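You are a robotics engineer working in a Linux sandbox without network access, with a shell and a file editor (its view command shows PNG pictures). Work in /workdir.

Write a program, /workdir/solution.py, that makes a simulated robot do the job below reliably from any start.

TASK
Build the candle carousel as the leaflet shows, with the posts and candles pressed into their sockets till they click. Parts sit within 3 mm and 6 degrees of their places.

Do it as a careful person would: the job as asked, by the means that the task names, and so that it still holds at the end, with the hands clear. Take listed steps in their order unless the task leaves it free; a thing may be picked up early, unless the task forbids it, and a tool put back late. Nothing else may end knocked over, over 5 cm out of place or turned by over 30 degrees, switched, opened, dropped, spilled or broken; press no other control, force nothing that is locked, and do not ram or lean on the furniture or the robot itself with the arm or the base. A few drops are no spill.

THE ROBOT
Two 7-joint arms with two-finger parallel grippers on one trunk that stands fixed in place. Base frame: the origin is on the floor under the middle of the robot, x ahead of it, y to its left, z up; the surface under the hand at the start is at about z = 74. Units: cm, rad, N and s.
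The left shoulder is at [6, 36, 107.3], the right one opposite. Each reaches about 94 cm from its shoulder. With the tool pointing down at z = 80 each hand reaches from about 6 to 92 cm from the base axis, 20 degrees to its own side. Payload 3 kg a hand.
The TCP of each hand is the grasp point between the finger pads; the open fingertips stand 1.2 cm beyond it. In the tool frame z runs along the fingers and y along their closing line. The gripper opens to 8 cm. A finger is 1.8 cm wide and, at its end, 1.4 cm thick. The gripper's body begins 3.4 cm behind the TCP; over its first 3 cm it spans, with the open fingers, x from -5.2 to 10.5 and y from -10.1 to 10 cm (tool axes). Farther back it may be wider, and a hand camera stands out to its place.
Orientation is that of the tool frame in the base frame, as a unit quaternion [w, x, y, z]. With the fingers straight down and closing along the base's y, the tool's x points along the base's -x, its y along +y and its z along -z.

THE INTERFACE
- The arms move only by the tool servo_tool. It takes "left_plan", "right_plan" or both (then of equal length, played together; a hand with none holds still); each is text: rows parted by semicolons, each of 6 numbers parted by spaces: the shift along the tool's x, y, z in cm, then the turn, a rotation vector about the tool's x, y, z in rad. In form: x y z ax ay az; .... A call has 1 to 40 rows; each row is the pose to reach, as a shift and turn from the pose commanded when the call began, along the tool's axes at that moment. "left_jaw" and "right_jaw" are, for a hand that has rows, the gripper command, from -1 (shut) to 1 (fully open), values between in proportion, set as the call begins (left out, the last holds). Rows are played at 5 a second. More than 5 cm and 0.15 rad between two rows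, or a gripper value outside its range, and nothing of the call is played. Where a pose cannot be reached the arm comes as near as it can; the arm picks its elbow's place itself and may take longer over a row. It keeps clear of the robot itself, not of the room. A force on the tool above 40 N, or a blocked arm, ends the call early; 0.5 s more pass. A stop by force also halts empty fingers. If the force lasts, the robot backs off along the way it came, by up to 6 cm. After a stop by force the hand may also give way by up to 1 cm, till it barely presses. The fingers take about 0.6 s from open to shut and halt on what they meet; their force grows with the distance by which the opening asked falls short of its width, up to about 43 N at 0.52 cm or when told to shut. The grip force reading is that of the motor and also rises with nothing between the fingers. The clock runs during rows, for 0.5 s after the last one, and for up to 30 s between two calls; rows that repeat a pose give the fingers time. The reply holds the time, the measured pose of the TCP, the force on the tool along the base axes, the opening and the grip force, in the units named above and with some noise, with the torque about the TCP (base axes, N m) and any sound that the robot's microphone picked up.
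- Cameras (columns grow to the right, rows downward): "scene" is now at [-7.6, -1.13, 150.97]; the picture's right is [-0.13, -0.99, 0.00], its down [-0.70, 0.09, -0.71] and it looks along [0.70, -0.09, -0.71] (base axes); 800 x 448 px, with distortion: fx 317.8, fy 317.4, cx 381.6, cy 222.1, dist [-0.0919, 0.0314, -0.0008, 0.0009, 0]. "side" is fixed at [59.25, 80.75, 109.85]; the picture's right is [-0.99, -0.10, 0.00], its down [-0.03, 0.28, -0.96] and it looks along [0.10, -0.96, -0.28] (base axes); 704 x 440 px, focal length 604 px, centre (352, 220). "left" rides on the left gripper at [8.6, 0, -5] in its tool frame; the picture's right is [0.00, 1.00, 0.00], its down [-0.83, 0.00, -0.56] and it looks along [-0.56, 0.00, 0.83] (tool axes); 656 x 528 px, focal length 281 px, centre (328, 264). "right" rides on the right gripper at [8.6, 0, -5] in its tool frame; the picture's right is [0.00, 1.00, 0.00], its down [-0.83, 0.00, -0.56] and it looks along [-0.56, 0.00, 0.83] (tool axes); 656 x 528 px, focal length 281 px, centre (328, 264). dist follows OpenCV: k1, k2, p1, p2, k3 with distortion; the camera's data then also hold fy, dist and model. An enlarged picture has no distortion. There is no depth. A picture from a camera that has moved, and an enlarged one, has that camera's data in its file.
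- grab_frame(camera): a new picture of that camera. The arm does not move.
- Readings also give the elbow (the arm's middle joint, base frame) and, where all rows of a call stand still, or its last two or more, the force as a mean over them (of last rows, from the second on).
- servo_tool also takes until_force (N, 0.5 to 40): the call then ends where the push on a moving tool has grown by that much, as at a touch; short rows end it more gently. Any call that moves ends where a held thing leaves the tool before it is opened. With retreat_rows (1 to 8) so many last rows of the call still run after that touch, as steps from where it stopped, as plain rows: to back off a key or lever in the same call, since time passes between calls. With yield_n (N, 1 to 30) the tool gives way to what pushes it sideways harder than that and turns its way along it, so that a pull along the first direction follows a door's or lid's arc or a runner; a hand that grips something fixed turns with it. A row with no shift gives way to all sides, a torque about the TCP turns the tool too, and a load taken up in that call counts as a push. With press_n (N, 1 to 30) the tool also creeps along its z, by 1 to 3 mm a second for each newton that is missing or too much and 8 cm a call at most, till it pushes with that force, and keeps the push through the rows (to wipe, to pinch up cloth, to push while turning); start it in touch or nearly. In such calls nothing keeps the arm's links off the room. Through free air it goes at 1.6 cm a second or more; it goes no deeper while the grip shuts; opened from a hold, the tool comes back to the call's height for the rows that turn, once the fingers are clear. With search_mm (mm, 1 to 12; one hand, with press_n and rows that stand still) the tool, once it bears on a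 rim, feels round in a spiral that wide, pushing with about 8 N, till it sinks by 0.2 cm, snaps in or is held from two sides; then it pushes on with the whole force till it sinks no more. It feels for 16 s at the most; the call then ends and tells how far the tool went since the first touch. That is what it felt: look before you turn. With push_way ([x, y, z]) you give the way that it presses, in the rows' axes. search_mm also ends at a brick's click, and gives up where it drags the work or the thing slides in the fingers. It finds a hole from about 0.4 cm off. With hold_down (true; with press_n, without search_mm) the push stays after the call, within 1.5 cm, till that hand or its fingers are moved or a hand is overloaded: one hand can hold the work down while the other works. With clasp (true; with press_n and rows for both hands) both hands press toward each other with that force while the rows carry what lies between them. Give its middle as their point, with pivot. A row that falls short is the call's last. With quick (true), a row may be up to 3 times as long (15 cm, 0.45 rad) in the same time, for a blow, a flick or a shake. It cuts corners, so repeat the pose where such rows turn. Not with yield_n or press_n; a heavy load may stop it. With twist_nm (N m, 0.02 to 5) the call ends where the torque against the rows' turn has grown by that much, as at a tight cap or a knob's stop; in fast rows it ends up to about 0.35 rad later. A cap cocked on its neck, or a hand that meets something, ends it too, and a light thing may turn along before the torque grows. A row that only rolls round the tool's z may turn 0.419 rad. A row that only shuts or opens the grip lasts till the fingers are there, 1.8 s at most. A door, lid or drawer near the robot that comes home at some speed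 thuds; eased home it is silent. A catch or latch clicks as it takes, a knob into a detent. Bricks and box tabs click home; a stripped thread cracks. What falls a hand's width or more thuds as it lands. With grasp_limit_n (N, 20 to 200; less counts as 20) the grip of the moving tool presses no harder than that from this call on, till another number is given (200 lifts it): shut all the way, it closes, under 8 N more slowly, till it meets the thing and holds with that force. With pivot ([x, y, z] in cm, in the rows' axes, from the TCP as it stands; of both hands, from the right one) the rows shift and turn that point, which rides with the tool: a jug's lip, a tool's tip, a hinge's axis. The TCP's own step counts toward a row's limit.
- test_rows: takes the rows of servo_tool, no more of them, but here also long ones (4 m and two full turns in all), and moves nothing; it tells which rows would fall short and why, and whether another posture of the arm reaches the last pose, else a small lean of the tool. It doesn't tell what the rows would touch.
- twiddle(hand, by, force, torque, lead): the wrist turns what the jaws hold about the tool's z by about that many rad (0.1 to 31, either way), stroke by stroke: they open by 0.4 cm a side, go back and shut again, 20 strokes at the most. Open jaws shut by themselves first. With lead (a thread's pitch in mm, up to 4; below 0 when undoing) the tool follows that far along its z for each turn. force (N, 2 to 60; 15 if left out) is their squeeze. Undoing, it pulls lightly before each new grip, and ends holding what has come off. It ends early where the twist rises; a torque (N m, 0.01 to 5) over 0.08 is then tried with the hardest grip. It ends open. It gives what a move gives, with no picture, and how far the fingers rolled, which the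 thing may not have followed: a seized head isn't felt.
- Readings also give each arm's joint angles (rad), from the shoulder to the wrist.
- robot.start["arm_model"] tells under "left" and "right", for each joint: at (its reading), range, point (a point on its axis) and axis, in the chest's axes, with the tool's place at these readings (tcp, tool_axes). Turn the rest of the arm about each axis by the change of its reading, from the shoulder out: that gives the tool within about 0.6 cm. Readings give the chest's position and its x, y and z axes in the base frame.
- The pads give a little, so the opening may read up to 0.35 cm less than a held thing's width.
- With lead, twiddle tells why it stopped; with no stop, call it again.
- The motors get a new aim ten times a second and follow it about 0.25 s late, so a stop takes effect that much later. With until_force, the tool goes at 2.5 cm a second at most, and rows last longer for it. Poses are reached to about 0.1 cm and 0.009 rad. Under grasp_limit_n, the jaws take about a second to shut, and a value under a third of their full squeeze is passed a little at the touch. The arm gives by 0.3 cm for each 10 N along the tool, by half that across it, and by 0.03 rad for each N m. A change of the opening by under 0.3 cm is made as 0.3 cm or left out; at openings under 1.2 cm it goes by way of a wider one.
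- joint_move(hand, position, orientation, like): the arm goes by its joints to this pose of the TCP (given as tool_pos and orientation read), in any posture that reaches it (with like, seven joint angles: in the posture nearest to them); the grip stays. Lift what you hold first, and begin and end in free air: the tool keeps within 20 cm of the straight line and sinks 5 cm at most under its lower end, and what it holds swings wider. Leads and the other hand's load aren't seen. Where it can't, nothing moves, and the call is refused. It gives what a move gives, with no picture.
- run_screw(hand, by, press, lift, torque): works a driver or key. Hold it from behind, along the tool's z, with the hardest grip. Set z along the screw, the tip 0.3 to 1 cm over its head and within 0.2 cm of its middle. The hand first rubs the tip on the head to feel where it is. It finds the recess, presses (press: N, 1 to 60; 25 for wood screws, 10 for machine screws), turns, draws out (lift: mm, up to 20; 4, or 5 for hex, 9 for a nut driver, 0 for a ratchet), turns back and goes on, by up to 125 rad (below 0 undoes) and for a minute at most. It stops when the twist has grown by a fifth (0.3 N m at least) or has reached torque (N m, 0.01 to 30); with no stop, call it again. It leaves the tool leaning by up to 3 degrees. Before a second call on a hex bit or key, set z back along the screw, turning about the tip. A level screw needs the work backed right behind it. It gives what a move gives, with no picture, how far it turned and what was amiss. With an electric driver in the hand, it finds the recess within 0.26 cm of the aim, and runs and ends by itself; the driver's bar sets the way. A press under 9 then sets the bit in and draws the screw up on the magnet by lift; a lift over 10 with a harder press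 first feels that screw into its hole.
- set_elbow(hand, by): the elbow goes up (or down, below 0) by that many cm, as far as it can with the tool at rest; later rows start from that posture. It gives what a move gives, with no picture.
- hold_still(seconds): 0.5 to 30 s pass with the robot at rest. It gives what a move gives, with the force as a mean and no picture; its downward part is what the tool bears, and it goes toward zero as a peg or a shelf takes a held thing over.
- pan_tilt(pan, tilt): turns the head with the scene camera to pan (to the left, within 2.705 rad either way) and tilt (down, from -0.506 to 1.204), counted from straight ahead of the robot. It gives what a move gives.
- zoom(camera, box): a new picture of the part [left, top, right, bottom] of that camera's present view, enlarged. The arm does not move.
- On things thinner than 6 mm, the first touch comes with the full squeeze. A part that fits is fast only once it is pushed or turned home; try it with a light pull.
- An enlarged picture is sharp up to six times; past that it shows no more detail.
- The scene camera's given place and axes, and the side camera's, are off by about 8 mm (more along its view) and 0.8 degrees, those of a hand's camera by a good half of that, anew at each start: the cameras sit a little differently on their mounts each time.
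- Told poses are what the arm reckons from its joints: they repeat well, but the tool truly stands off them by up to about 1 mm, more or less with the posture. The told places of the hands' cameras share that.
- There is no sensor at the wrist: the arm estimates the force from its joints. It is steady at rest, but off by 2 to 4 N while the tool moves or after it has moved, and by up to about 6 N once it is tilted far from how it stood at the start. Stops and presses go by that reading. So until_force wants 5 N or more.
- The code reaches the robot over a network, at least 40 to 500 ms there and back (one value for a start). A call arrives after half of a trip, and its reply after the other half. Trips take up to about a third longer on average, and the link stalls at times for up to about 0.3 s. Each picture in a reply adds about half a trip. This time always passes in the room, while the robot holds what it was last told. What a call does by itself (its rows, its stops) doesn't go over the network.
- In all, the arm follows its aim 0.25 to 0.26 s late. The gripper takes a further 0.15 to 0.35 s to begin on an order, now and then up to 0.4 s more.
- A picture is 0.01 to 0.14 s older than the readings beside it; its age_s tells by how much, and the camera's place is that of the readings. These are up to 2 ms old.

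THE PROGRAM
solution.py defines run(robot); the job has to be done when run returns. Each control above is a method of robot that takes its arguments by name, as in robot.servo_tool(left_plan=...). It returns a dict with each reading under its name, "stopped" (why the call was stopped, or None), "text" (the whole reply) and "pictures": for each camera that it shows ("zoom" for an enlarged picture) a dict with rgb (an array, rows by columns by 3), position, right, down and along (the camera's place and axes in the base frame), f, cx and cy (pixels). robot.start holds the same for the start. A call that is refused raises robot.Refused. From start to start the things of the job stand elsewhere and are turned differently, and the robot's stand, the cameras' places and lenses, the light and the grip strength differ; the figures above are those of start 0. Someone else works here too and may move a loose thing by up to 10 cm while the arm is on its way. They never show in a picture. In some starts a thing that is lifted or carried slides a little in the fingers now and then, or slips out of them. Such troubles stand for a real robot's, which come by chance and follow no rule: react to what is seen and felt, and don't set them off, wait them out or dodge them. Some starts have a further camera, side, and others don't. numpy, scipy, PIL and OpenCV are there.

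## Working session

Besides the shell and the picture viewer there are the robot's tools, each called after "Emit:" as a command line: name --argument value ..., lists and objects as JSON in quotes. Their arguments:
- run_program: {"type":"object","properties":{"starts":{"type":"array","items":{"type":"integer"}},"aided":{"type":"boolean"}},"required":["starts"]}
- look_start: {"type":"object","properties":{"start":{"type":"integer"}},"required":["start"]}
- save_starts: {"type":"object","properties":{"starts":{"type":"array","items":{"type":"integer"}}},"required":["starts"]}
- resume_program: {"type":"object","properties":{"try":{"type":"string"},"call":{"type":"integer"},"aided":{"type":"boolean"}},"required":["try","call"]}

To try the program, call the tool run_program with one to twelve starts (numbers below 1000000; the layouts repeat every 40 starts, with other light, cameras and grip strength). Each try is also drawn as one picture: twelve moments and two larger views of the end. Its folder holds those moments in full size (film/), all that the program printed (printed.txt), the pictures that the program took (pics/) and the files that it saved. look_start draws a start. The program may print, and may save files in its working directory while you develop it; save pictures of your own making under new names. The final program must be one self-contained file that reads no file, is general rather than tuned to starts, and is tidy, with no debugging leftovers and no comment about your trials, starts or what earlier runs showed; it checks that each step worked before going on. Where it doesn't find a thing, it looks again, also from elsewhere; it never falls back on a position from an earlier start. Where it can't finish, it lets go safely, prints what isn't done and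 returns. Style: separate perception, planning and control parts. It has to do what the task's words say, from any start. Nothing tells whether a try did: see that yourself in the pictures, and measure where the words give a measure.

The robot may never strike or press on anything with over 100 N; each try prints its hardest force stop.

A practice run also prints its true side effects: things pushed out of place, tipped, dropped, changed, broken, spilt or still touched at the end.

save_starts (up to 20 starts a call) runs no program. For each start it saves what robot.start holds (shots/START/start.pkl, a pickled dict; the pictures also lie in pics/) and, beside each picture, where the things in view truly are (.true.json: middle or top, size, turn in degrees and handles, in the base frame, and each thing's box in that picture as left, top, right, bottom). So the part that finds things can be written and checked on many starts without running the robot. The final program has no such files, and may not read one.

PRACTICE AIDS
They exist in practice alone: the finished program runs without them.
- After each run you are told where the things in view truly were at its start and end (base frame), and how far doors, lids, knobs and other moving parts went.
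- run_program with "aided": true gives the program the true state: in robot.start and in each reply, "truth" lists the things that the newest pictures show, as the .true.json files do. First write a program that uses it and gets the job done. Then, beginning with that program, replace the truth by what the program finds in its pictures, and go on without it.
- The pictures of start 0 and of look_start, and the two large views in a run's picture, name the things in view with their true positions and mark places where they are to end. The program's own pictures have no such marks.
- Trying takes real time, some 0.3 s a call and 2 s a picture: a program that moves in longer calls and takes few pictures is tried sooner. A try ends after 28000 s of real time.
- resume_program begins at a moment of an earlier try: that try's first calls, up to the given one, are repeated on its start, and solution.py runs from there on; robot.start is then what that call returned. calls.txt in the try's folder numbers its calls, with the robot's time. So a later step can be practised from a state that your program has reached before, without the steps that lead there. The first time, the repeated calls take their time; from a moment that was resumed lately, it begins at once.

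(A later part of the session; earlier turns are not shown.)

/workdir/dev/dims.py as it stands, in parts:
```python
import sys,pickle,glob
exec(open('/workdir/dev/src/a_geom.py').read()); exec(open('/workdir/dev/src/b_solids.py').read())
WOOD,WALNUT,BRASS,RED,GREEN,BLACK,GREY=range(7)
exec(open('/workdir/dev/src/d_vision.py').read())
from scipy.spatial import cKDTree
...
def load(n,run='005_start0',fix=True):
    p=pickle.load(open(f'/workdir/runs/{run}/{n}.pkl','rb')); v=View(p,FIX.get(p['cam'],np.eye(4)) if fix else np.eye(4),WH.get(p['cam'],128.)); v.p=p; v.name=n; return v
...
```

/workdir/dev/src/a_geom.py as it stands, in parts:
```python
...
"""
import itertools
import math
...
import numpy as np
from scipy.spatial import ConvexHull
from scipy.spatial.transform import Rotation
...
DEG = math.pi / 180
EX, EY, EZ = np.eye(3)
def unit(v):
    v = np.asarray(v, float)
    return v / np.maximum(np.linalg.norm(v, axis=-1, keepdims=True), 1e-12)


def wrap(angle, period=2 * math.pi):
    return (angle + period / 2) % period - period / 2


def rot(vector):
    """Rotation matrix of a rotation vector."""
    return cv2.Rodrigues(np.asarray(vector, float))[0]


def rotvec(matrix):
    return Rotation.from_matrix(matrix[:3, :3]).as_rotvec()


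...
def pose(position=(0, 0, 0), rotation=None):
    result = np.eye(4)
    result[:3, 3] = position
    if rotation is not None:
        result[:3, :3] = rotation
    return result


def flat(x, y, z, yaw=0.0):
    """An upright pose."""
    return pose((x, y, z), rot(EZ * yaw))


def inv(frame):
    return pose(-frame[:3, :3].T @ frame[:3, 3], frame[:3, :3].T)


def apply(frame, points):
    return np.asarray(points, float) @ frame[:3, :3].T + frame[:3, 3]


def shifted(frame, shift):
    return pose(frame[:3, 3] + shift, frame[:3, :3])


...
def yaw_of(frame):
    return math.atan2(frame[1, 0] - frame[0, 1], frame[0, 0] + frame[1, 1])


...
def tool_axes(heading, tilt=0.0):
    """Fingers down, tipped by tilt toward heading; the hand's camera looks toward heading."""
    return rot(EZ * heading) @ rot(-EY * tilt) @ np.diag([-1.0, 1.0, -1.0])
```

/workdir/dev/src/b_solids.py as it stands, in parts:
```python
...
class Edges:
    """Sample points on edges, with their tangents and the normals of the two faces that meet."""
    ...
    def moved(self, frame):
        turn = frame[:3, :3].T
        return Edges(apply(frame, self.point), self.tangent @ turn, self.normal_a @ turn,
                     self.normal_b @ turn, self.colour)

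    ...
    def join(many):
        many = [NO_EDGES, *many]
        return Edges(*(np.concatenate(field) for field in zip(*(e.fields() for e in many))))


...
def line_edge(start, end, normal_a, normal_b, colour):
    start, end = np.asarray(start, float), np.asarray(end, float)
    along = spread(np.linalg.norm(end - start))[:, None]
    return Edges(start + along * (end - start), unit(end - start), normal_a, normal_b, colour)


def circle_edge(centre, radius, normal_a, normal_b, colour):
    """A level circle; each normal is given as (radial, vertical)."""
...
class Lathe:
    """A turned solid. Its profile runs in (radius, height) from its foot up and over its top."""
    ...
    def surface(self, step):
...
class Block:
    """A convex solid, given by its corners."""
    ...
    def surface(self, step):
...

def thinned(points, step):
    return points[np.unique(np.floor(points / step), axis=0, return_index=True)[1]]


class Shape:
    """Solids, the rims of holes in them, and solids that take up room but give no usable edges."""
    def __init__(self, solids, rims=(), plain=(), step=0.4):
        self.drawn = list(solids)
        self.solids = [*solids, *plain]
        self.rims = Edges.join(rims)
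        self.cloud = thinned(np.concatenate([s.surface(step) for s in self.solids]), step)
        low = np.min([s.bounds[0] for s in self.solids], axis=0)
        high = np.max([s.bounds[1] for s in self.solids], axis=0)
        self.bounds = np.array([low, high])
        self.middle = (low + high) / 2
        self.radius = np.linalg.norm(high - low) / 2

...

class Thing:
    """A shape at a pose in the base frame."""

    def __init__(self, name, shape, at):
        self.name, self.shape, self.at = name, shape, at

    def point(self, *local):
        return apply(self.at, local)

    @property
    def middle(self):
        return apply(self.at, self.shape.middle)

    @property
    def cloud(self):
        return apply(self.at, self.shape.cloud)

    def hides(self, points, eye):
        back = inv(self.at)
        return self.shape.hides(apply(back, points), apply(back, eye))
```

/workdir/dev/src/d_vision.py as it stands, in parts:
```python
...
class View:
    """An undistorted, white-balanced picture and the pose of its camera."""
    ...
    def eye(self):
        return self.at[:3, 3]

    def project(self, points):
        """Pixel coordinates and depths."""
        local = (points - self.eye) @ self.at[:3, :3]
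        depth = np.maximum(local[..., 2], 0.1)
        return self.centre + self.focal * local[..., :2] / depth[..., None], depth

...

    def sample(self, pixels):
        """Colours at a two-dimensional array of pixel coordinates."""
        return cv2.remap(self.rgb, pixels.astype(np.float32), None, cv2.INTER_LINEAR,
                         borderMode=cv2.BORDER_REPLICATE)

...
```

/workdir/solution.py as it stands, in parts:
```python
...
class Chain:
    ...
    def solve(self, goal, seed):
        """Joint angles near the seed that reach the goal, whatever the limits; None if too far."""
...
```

```bash
cd /workdir; python3 - <<'E'
import re
p='dev/src/b_solids.py'; s=open(p).read()
s=s.replace('''def thinned(points, step):
    return points[np.unique(np.floor(points / step), axis=0, return_index=True)[1]]


''','')
s=s.replace('''        self.cloud = thinned(np.concatenate([s.surface(step) for s in self.solids]), step)
''','''        surfaces = [solid.surface(step) for solid in self.solids]
        points = np.concatenate(surfaces)
        colours = np.repeat([solid.colour for solid in self.solids], list(map(len, surfaces)))
        kept = np.unique(np.floor(points / step), axis=0, return_index=True)[1]
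        self.cloud, self.colours = points[kept], colours[kept]
''')
s=s[:s.index('class Thing:')]+'''class Thing:
    """A shape at a pose in the base frame."""

    def __init__(self, shape, at):
        self.shape, self.at = shape, at

    def point(self, *local):
        return apply(self.at, local)

    @property
    def middle(self):
        return apply(self.at, self.shape.middle)

    @property
    def cloud(self):
        return apply(self.at, self.shape.cloud)

    def hides(self, points, eye):
        way = unit(points - eye)
        offset = self.middle - eye
        hidden = np.linalg.norm(np.cross(way, offset), axis=1) < self.shape.radius
        if hidden.any():
            back = inv(self.at)
            hidden[hidden] = self.shape.hides(apply(back, points[hidden]), apply(back, eye))
        return hidden


'''
open(p,'w').write(s)
E
cat > dev/src/c_parts.py <<'E'
# ======================================================================================
# The kit and the hand
# ======================================================================================

WOOD, WALNUT, BRASS, RED, GREEN, BLACK, GREY = range(7)
TABLE = 74.0
SIGNS = (-1, 1)
SIXTHS = np.arange(6) * 60 * DEG


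def cup(outer, lip, bore, low, high, colour, at):
    """A socket with a chamfered mouth."""
    return Lathe([(bore, low), (outer, low), (outer, high), (lip, high),
                  (bore, high - lip + bore), (bore, low)], colour, at)


def square_rim(frame, half, colour):
    sides = [frame @ flat(0, 0, 0, quarter * 90 * DEG) for quarter in range(4)]
    return Edges.join(line_edge((half, -half, 0), (half, half, 0), EZ, -EX, colour).moved(side)
                      for side in sides)


POST_PLACES = [(7.6 * x, 0) for x in SIGNS]
CANDLE_PLACES = [(5.0 * x, 7.3 * y) for x in SIGNS for y in SIGNS]
TREE_PLACES = [(0, 3.7 * y) for y in SIGNS]
VANE_PLACES = [flat(0, 0, 17.0, angle) @ flat(2.2, 0, 0) for angle in SIXTHS]
SHOULDER = 13.5
BLADE = [(3.0, 0.8), (8.35, 2.11), (8.85, 2.04), (9.17, 1.75), (9.68, 0.12)]

BASE_SHAPE = Shape(
    [Lathe([(0, 0), (10.68, 0), (10.78, 0.1), (10.78, 1.85), (10.63, 1.98), (0, 1.98)], WALNUT),
     Lathe([(0, 1.98), (1.4, 1.98), (1.4, 2.45), (0.29, 2.45), (0.29, 3.3), (0.15, 3.55),
            (0, 3.55)], BRASS),
     *(cup(1.21, 0.85, 0.71, 1.98, 3.35, WOOD, at) for at in POST_PLACES),
     *(cup(0.95, 0.75, 0.63, 1.98, 3.35, BRASS, at) for at in CANDLE_PLACES)], step=0.5)
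TURNTABLE_SHAPE = Shape(
    [Lathe([(0, 0), (5.4, 0), (5.4, 0.7), (0, 0.7)], WOOD),
     Lathe([(0.27, 0.7), (1.1, 0.7), (1.1, 3.0), (0.79, 3.0), (0.27, 2.4), (0.27, 0.7)], WOOD),
     *(cup(1.35, 1.12, 1.05, 0.7, 1.15, RED, at) for at in TREE_PLACES)])
TREE_SHAPE = Shape(
    [Lathe([(0, 0), (0.97, 0), (0.97, 1.7), (0, 1.7)], WALNUT),
     Lathe([(0, 1.7), (1.58, 1.7), (1.58, 2.34), (0.88, 3.12), (1.235, 3.12), (1.235, 3.72),
            (0.65, 4.42), (0.885, 4.42), (0.885, 5.0), (0.2, 6.15), (0, 6.15)], GREEN)], step=0.3)
POST_SHAPE = Shape(
    [Lathe([(0, 0), (0.59, 0), (0.69, 0.08), (0.69, SHOULDER), (0.39, SHOULDER), (0.39, 14.85),
            (0.18, 15.2), (0, 15.2)], WOOD)], step=0.3)
CANDLE_SHAPE = Shape(
    [Lathe([(0, 0), (0.5, 0), (0.59, 0.05), (0.59, 6.15), (0.16, 7.0), (0, 7.0)], RED)], step=0.3)
CROSSBAR_SHAPE = Shape(
    [Block.box((-9.2, 9.2), (-1.1, 1.1), (0, 1.2), RED)],
    [circle_edge(np.array([x, 0, z]), radius, (0, up), (-1, 0), RED)
     for x, radius in ((-7.6, 0.45), (0, 0.28), (7.6, 0.45)) for z, up in ((0, -1), (1.2, 1))])
SPINDLE_SHAPE = Shape(
    [Lathe([(0, 0), (0.06, 0), (0.225, 0.35), (0.225, 15.2), (0, 15.2)], BRASS),
     Lathe([(0, 15.2), (3.09, 15.2), (3.09, 17.0), (0, 17.0)], WOOD),
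     Lathe([(0, 17.0), (0.68, 17.0), (0.68, 18.55), (0.3, 19.1), (0, 19.1)], RED)],
    [square_rim(place, 0.315, WOOD) for place in VANE_PLACES], step=0.3)
VANE_SHAPE = Shape(
    [Block([(x * half, y * half, z) for half, z in ((0.297, 0), (0.297, -1.04), (0.2, -1.19))
            for x in SIGNS for y in SIGNS], WOOD),
     Block.box((-0.48, 3.6), (-0.49, 0.49), (0, 1.1), WOOD),
     Block([rot(0.56 * EX) @ (x, y * half, 0.1 * z) + 0.55 * EZ
            for x, half in BLADE for y in SIGNS for z in SIGNS], WOOD)], step=0.3)


class Kind:
    """What is known of all parts of one kind. A part's z is up when it sits in its place.

    folds: how often it looks the same in a full turn about its z; 0 for a round part
    grip, width: the point that the fingers take, and the width there
    flats: whether they must close along the part's y
    pitches: how far the tool may be tipped for it, in degrees, the best first
    entry: how far above its place it first meets what takes it
    clicks: whether it has to be pressed home"""

    def __init__(self, name, shape, folds, grip, width, pitches, entry, flats=False, clicks=False):
        self.name, self.shape, self.folds = name, shape, folds
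        self.grip, self.width, self.flats = np.array(grip, float), width, flats
        self.pitches = np.array(pitches) * DEG
        self.entry, self.clicks = entry, clicks


BASE = Kind("base", BASE_SHAPE, 2, (7.6, 0, 3.5), 2.4, (0, 12), 0)
TURNTABLE = Kind("turntable", TURNTABLE_SHAPE, 2, (0, 0, 2.6), 2.2, (0, 12), 1.15)
TREE = Kind("tree", TREE_SHAPE, 0, (0, 0, 4.1), 2.47, (0, 10, 20, 30), 0.45)
POST = Kind("post", POST_SHAPE, 0, (0, 0, 12.4), 1.38, (25, 32, 15, 0), 1.35, clicks=True)
CANDLE = Kind("candle", CANDLE_SHAPE, 0, (0, 0, 4.9), 1.18, (12, 20, 0), 1.35, clicks=True)
CROSSBAR = Kind("crossbar", CROSSBAR_SHAPE, 2, (0, 0, 1.45), 2.2, (0, 10), 1.7, flats=True)
SPINDLE = Kind("spindle", SPINDLE_SHAPE, 6, (0, 0, 18.55), 1.36, (28, 33, 15, 0), 13.1)
VANE = Kind("vane", VANE_SHAPE, 1, (2.1, 0, 1.05), 0.98, (0, 10, -10), 1.2, flats=True)


class Rack:
    """A wooden block that holds parts ready; slots are pairs of a kind and a pose."""

    def __init__(self, name, size, slots):
        length, width, height = size
        self.name, self.slots = name, slots
        self.shape = Shape([Block.box((-length / 2, length / 2), (-width / 2, width / 2),
                                      (0, height), WOOD)], step=0.6)

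    def filled(self, at):
        return [Thing(self.shape, at), *(Thing(kind.shape, at @ slot) for kind, slot in self.slots)]


RACKS = [
    Rack("candle rack", (21.0, 3.6, 2.9),
         [(CANDLE, flat(x, 0, 0.8)) for x in (-8.25, -2.75, 2.75, 8.25)]),
    Rack("post rack", (17.0, 4.0, 4.9),
         [(POST, flat(6.2, 0, 0.8)), (POST, flat(0.8, 0, 0.8)), (SPINDLE, flat(-6.1, 0, 0.75))]),
    Rack("vane rack", (26.0, 2.2, 3.55),
         [(VANE, flat(4.4 * i - 11, 0, 3.58, (90 if i % 2 else -90) * DEG)
           @ pose(rotation=rot(3.5 * DEG * EY))) for i in range(6)]),
]

OPEN = 8.0


@functools.lru_cache(maxsize=None)
def hand_shape(gap):
    """The room that a hand takes at this opening, in its tool frame."""
    def taper(*sections):
        return Block([(x * half, y, z) for half, ys, z in sections for x in SIGNS for y in ys], GREY)

    solids = [taper((1.4, (-10.1, 10.1), -3.4), (2.1, (-10.1, 10.1), -5),
                    (2.9, (-10.1, 10.1), -9.8)),
              Block.box((-5.2, -2), (-1.4, 1.4), (-9, -4.1), GREY),
              Block.box((2, 10.5), (-2.3, 2.3), (-9, -3.8), GREY),
              Block.box((-4.8, 4.8), (-4.8, 4.8), (-26, -9.8), GREY)]
    for side in SIGNS:
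        def across(inner, outer):
            return side * (gap / 2 + inner), side * (gap / 2 + outer)

        solids += [taper((0.6, across(0, 1.4), 1.25), (0.9, across(0, 1.4), 0.95),
                         (0.9, across(0, 1.4), -0.5)),
                   taper((0.9, across(0.7, 1.5), -0.5), (1.05, across(1.2, 2.7), -2.3),
                         (1.05, across(1.2, 2.7), -3.4))]
    return Shape([], plain=solids, step=2.0)


E
sed -i 's/^import itertools/import functools\nimport itertools/; s/from scipy.spatial import ConvexHull/from scipy.spatial import ConvexHull, cKDTree/' dev/src/a_geom.py
cat > dev/src/f_kin.py <<'E'
# ======================================================================================
# Planning
# ======================================================================================

class Chain:
    """The joints of one arm."""
    SWIVEL, ELBOW, ROLL = 2, 3, 6
    STRETCHED = 0.47    # the elbow's reading when the arm is straight

    def __init__(self, model, chest):
        self.zero = np.array(model["at"])
        self.low, self.high = np.array(model["range"]).T
        self.points = apply(chest, model["point"])
        self.axes = unit(model["axis"]) @ chest[:3, :3].T
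        self.tool = chest @ pose(model["tcp"], np.array(model["tool_axes"]).T)

    def forward(self, joints):
        """The tool's pose, and a point and the direction of each joint's axis."""
        turn, shift = np.eye(3), np.zeros(3)
        points, axes = np.empty((7, 3)), np.empty((7, 3))
        for i, change in enumerate(joints - self.zero):
            points[i], axes[i] = turn @ self.points[i] + shift, turn @ self.axes[i]
            turn = turn @ rot(self.axes[i] * change)
            shift = points[i] - turn @ self.points[i]
        return pose(shift, turn) @ self.tool, points, axes

    def follow(self, goal, seed):
        """Joint angles near the seed that reach the goal, whatever the limits; None if too far."""
        joints = np.array(seed, float)
        for _ in range(20):
            tool, points, axes = self.forward(joints)
            error = np.r_[(goal[:3, 3] - tool[:3, 3]) / 30,
                          cv2.Rodrigues(goal[:3, :3] @ tool[:3, :3].T)[0].ravel()]
            if np.linalg.norm(error) < 1e-3:
                return joints
            jacobian = np.vstack([np.cross(axes, tool[:3, 3] - points).T / 30, axes.T])
            jacobian[:, self.SWIVEL] *= 0.1
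            step = jacobian.T @ np.linalg.solve(jacobian @ jacobian.T + 1e-4 * np.eye(6), error)
            step[self.SWIVEL] *= 0.1
            joints += step * min(1, 0.5 / np.abs(step).max())
            joints[self.ELBOW] = max(joints[self.ELBOW], self.STRETCHED + 0.02)
        return None

    def reach(self, goal, seed):
        """Like follow, but the wrist may roll either way round to get there."""
        seed = np.array(seed, float)
        seed[self.ROLL] += yaw_of(goal @ inv(self.forward(seed)[0]))
        joints = self.follow(goal, seed)
        if joints is not None:
            middle = (self.low[self.ROLL] + self.high[self.ROLL]) / 2
            joints[self.ROLL] = middle + wrap(joints[self.ROLL] - middle)
        return joints

    def slack(self, joints):
        """How far the joints are from their limits and the arm from being straight."""
        if joints is None:
            return -1.0
        return min((joints - self.low).min(), (self.high - joints).min(),
                   joints[self.ELBOW] - self.STRETCHED)

    def forearm(self, joints):
        """Points along the middle of the forearm and the wrist."""
        tool, points, _ = self.forward(joints)
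        elbow, wrist, back = points[3], points[5], apply(tool, -20.7 * EZ)
        return np.vstack([np.linspace(elbow, wrist, 8), (wrist + back) / 2, back])


class Leg:
    """A straight way of the tool, along which it turns about the vertical and tips evenly."""

    def __init__(self, start, goal, long_way=False):
        self.start, self.goal = start, goal
        self.twist = yaw_of(goal @ inv(start))
        self.tip = rotvec(rot(-self.twist * EZ) @ goal[:3, :3] @ start[:3, :3].T)
        if long_way:
            self.twist -= math.copysign(2 * math.pi, self.twist)
        self.shift = goal[:3, 3] - start[:3, 3]
        self.length = np.linalg.norm(self.shift)
        self.turn = math.hypot(self.twist, np.linalg.norm(self.tip))

    def at(self, share):
        return pose(self.start[:3, 3] + share * self.shift,
                    rot(share * self.twist * EZ) @ rot(share * self.tip) @ self.start[:3, :3])

    def steps(self, length, turn):
        """How many steps of at most this length and turn it takes."""
        return max(1, math.ceil(self.length / length), math.ceil(self.turn / turn))

    def poses(self, length, turn):
        count = self.steps(length, turn)
        return [self.at((i + 1) / count) for i in range(count)]


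E
cat > dev/src/h_control.py <<'E'
# ======================================================================================
# Control
# ======================================================================================

class Trouble(Exception):
    """A step did not go as planned; the job looks again and has another go."""


class Link:
    """The robot and its newest readings."""

    def __init__(self, robot):
        self.robot, self.readings = robot, robot.start

    def call(self, name, **arguments):
        try:
            reply = getattr(self.robot, name)(**arguments)
        except self.robot.Refused as refusal:
            raise Trouble(f"{name} was refused: {refusal}") from refusal
        if "left_tool_pos" in reply:
            self.readings = reply
        return reply


class Hand:
    """One arm with its gripper and its camera."""
    ROW_LENGTH, ROW_TURN = 4.5, 0.14

    def __init__(self, link, side):
        self.link, self.side = link, side
        self.sign = 1 if side == "left" else -1
        start = link.readings
        chest = pose(start["chest position"], np.array(start["chest axes"]).T)
        self.chain = Chain(start["arm_model"][side], chest)
        self.lens = View(start["pictures"][side])
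        self.told_mount = inv(self.tool) @ self.lens.at
        self.fix = np.eye(4)    # the camera's true pose in the frame of its told one
        self.white = 128.0
        self.load, self.grip = None, None    # the part in the fingers, and its pose in the tool

    def reading(self, name):
        return self.link.readings[f"{self.side}_{name}"]

    @property
    def tool(self):
        w, x, y, z = self.reading("orientation")
        return pose(self.reading("tool_pos"), Rotation.from_quat([x, y, z, w]).as_matrix())

    @property
    def joints(self):
        return np.array(self.reading("joint angles"))

    @property
    def gap(self):
        return self.reading("finger_gap")

    @property
    def mount(self):
        return self.told_mount @ self.fix

    @property
    def body(self):
        return Thing(hand_shape(round(self.gap, 1)), self.tool)

    def picture(self, centre=None, radius=None):
        """A new picture, enlarged to show about this radius round the centre."""
        if centre is None:
            picture = self.link.call("grab_frame", camera=self.side)["pictures"][self.side]
        else:
            self.lens.at = self.tool @ self.mount
            box = self.lens.window(centre, radius)
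            picture = self.link.call("zoom", camera=self.side, box=box)["pictures"]["zoom"]
        return View(picture, self.fix, self.white)

    def play(self, poses, gap=None, **options):
        """Runs the tool through the poses, in as many calls as that takes."""
        if gap is not None:
            options[f"{self.side}_jaw"] = float(np.clip(2 * gap / OPEN - 1, -1, 1))
        while True:
            back = inv(self.tool)
            rows = [np.r_[(back @ goal)[:3, 3], rotvec(back @ goal)] for goal in poses[:40]]
            rows = list(itertools.takewhile(lambda row: np.linalg.norm(row[3:]) < 2.8, rows))
            options[f"{self.side}_plan"] = "; ".join(
                " ".join(f"{value:.4f}" for value in row) for row in rows)
            reply = self.link.call("servo_tool", **options)
            poses = poses[len(rows):]
            if self.load:
                self.load.at = self.tool @ self.grip
            if reply["stopped"] or not poses:
                return reply

    def glide(self, leg, gap=None):
        """Follows a leg through free air, starting and ending gently."""
        count = leg.steps(self.ROW_LENGTH / 1.5, self.ROW_TURN / 1.5)
        shares = np.arange(1, count + 1) / count
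        reply = self.play([leg.at(share * share * (3 - 2 * share)) for share in shares], gap)
        rest = Leg(self.tool, leg.goal)
        if reply["stopped"] or rest.length > 0.7 or rest.turn > 0.05:
            raise Trouble(f"the {self.side} arm fell short ({reply['stopped']})")

    def settle(self, goal):
        """Goes the last short way to a pose, as exactly as the arm can."""
        for _ in range(3):
            rest = Leg(self.tool, goal)
            if rest.length < 0.025 and rest.turn < 0.003:
                return
            self.glide(rest)

    def feel(self, shift, force, row=0.5):
        """Shifts the tool till it gets there or meets this force; tells how much way is left."""
        goal = shifted(self.tool, shift)
        self.play(Leg(self.tool, goal).poses(row, 1), until_force=force)
        return (goal[:3, 3] - self.tool[:3, 3]) @ unit(shift)

    def set_gap(self, gap):
        self.play([self.tool] * 4, gap)


E
python3 - <<'E'
p='/workdir/dev/src/d_vision.py'; s=open(p).read()
s=s.replace('''    def sample(self, pixels):''','''    def window(self, centre, radius):
        """The box of the picture's own proportions that shows this radius round the centre."""
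        pixel, depth = self.project(np.asarray(centre, float))
        half = self.size / 2 * np.clip(2 * self.focal * radius / depth / self.size[1], 1 / 6, 1)
        pixel = np.clip(pixel, half, self.size - half)
        return [float(value) for value in (*(pixel - half), *(pixel + half))]

    def sample(self, pixels):''')
open(p,'w').write(s)
E
cat > dev/e4.py <<'E'
import pickle
from PIL import Image
_V=View.__init__
def _init(s,picture,*a,**k): _V(s,picture,*a,**k); s.picture=picture
View.__init__=_init
def run(robot):
    link=Link(robot); H=[Hand(link,'left'),Hand(link,'right')]
    def go(h,G):
        for lw in (False,True):
            leg=Leg(h.tool,G,lw); q=h.joints; ok=True
            for T in leg.poses(8,.4):
                q=h.chain.follow(T,q)
                if h.chain.slack(q)<0.05: ok=False; break
            if ok: break
        h.glide(leg); print(h.side,ok,np.round(h.joints,2),np.round(h.tool[:3,3]-G[:3,3],2),np.round(h.joints-q,2) if q is not None else None)
    out=[]
    for h in H: go(h,pose((55,h.sign*42,106),tool_axes(0)))
    for h in H:
        s=h.sign
        for p,hd,t in(((64,20,108),0,0),((67,4,100),-10,22),((68,10,102),-90,0),((58,8,102),-180,0),((67,16,102),70,0),((62,12,102),-20,-22)):
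            go(h,pose((p[0],p[1]*s,p[2]),tool_axes(hd*s*DEG,t*DEG)))
            v=h.picture(); out.append(dict(v.picture,side=h.side,tool=h.tool,truth=link.readings.get('truth')))
        go(h,pose((55,h.sign*42,106),tool_axes(0)))
    pickle.dump(out,open('survey.pkl','wb'))
E
cd dev; cat src/{a_geom,b_solids,c_parts,d_vision,f_kin,h_control}.py e4.py > ../solution.py; cd ..; time python3 -c "import solution as s; print([(k.name,len(k.shape.cloud)) for k in (s.BASE,s.TURNTABLE,s.TREE,s.POST,s.CANDLE,s.CROSSBAR,s.SPINDLE,s.VANE)],[len(r.shape.cloud) for r in s.RACKS],len(s.hand_shape(8.).cloud))"
```

```text
[('base', 2943), ('turntable', 1324), ('tree', 540), ('post', 548), ('candle', 271), ('crossbar', 678), ('spindle', 1232), ('vane', 663)] [784, 1006, 732] 410
real	0m0.365s
user	0m0.483s
sys	0m0.020s
```

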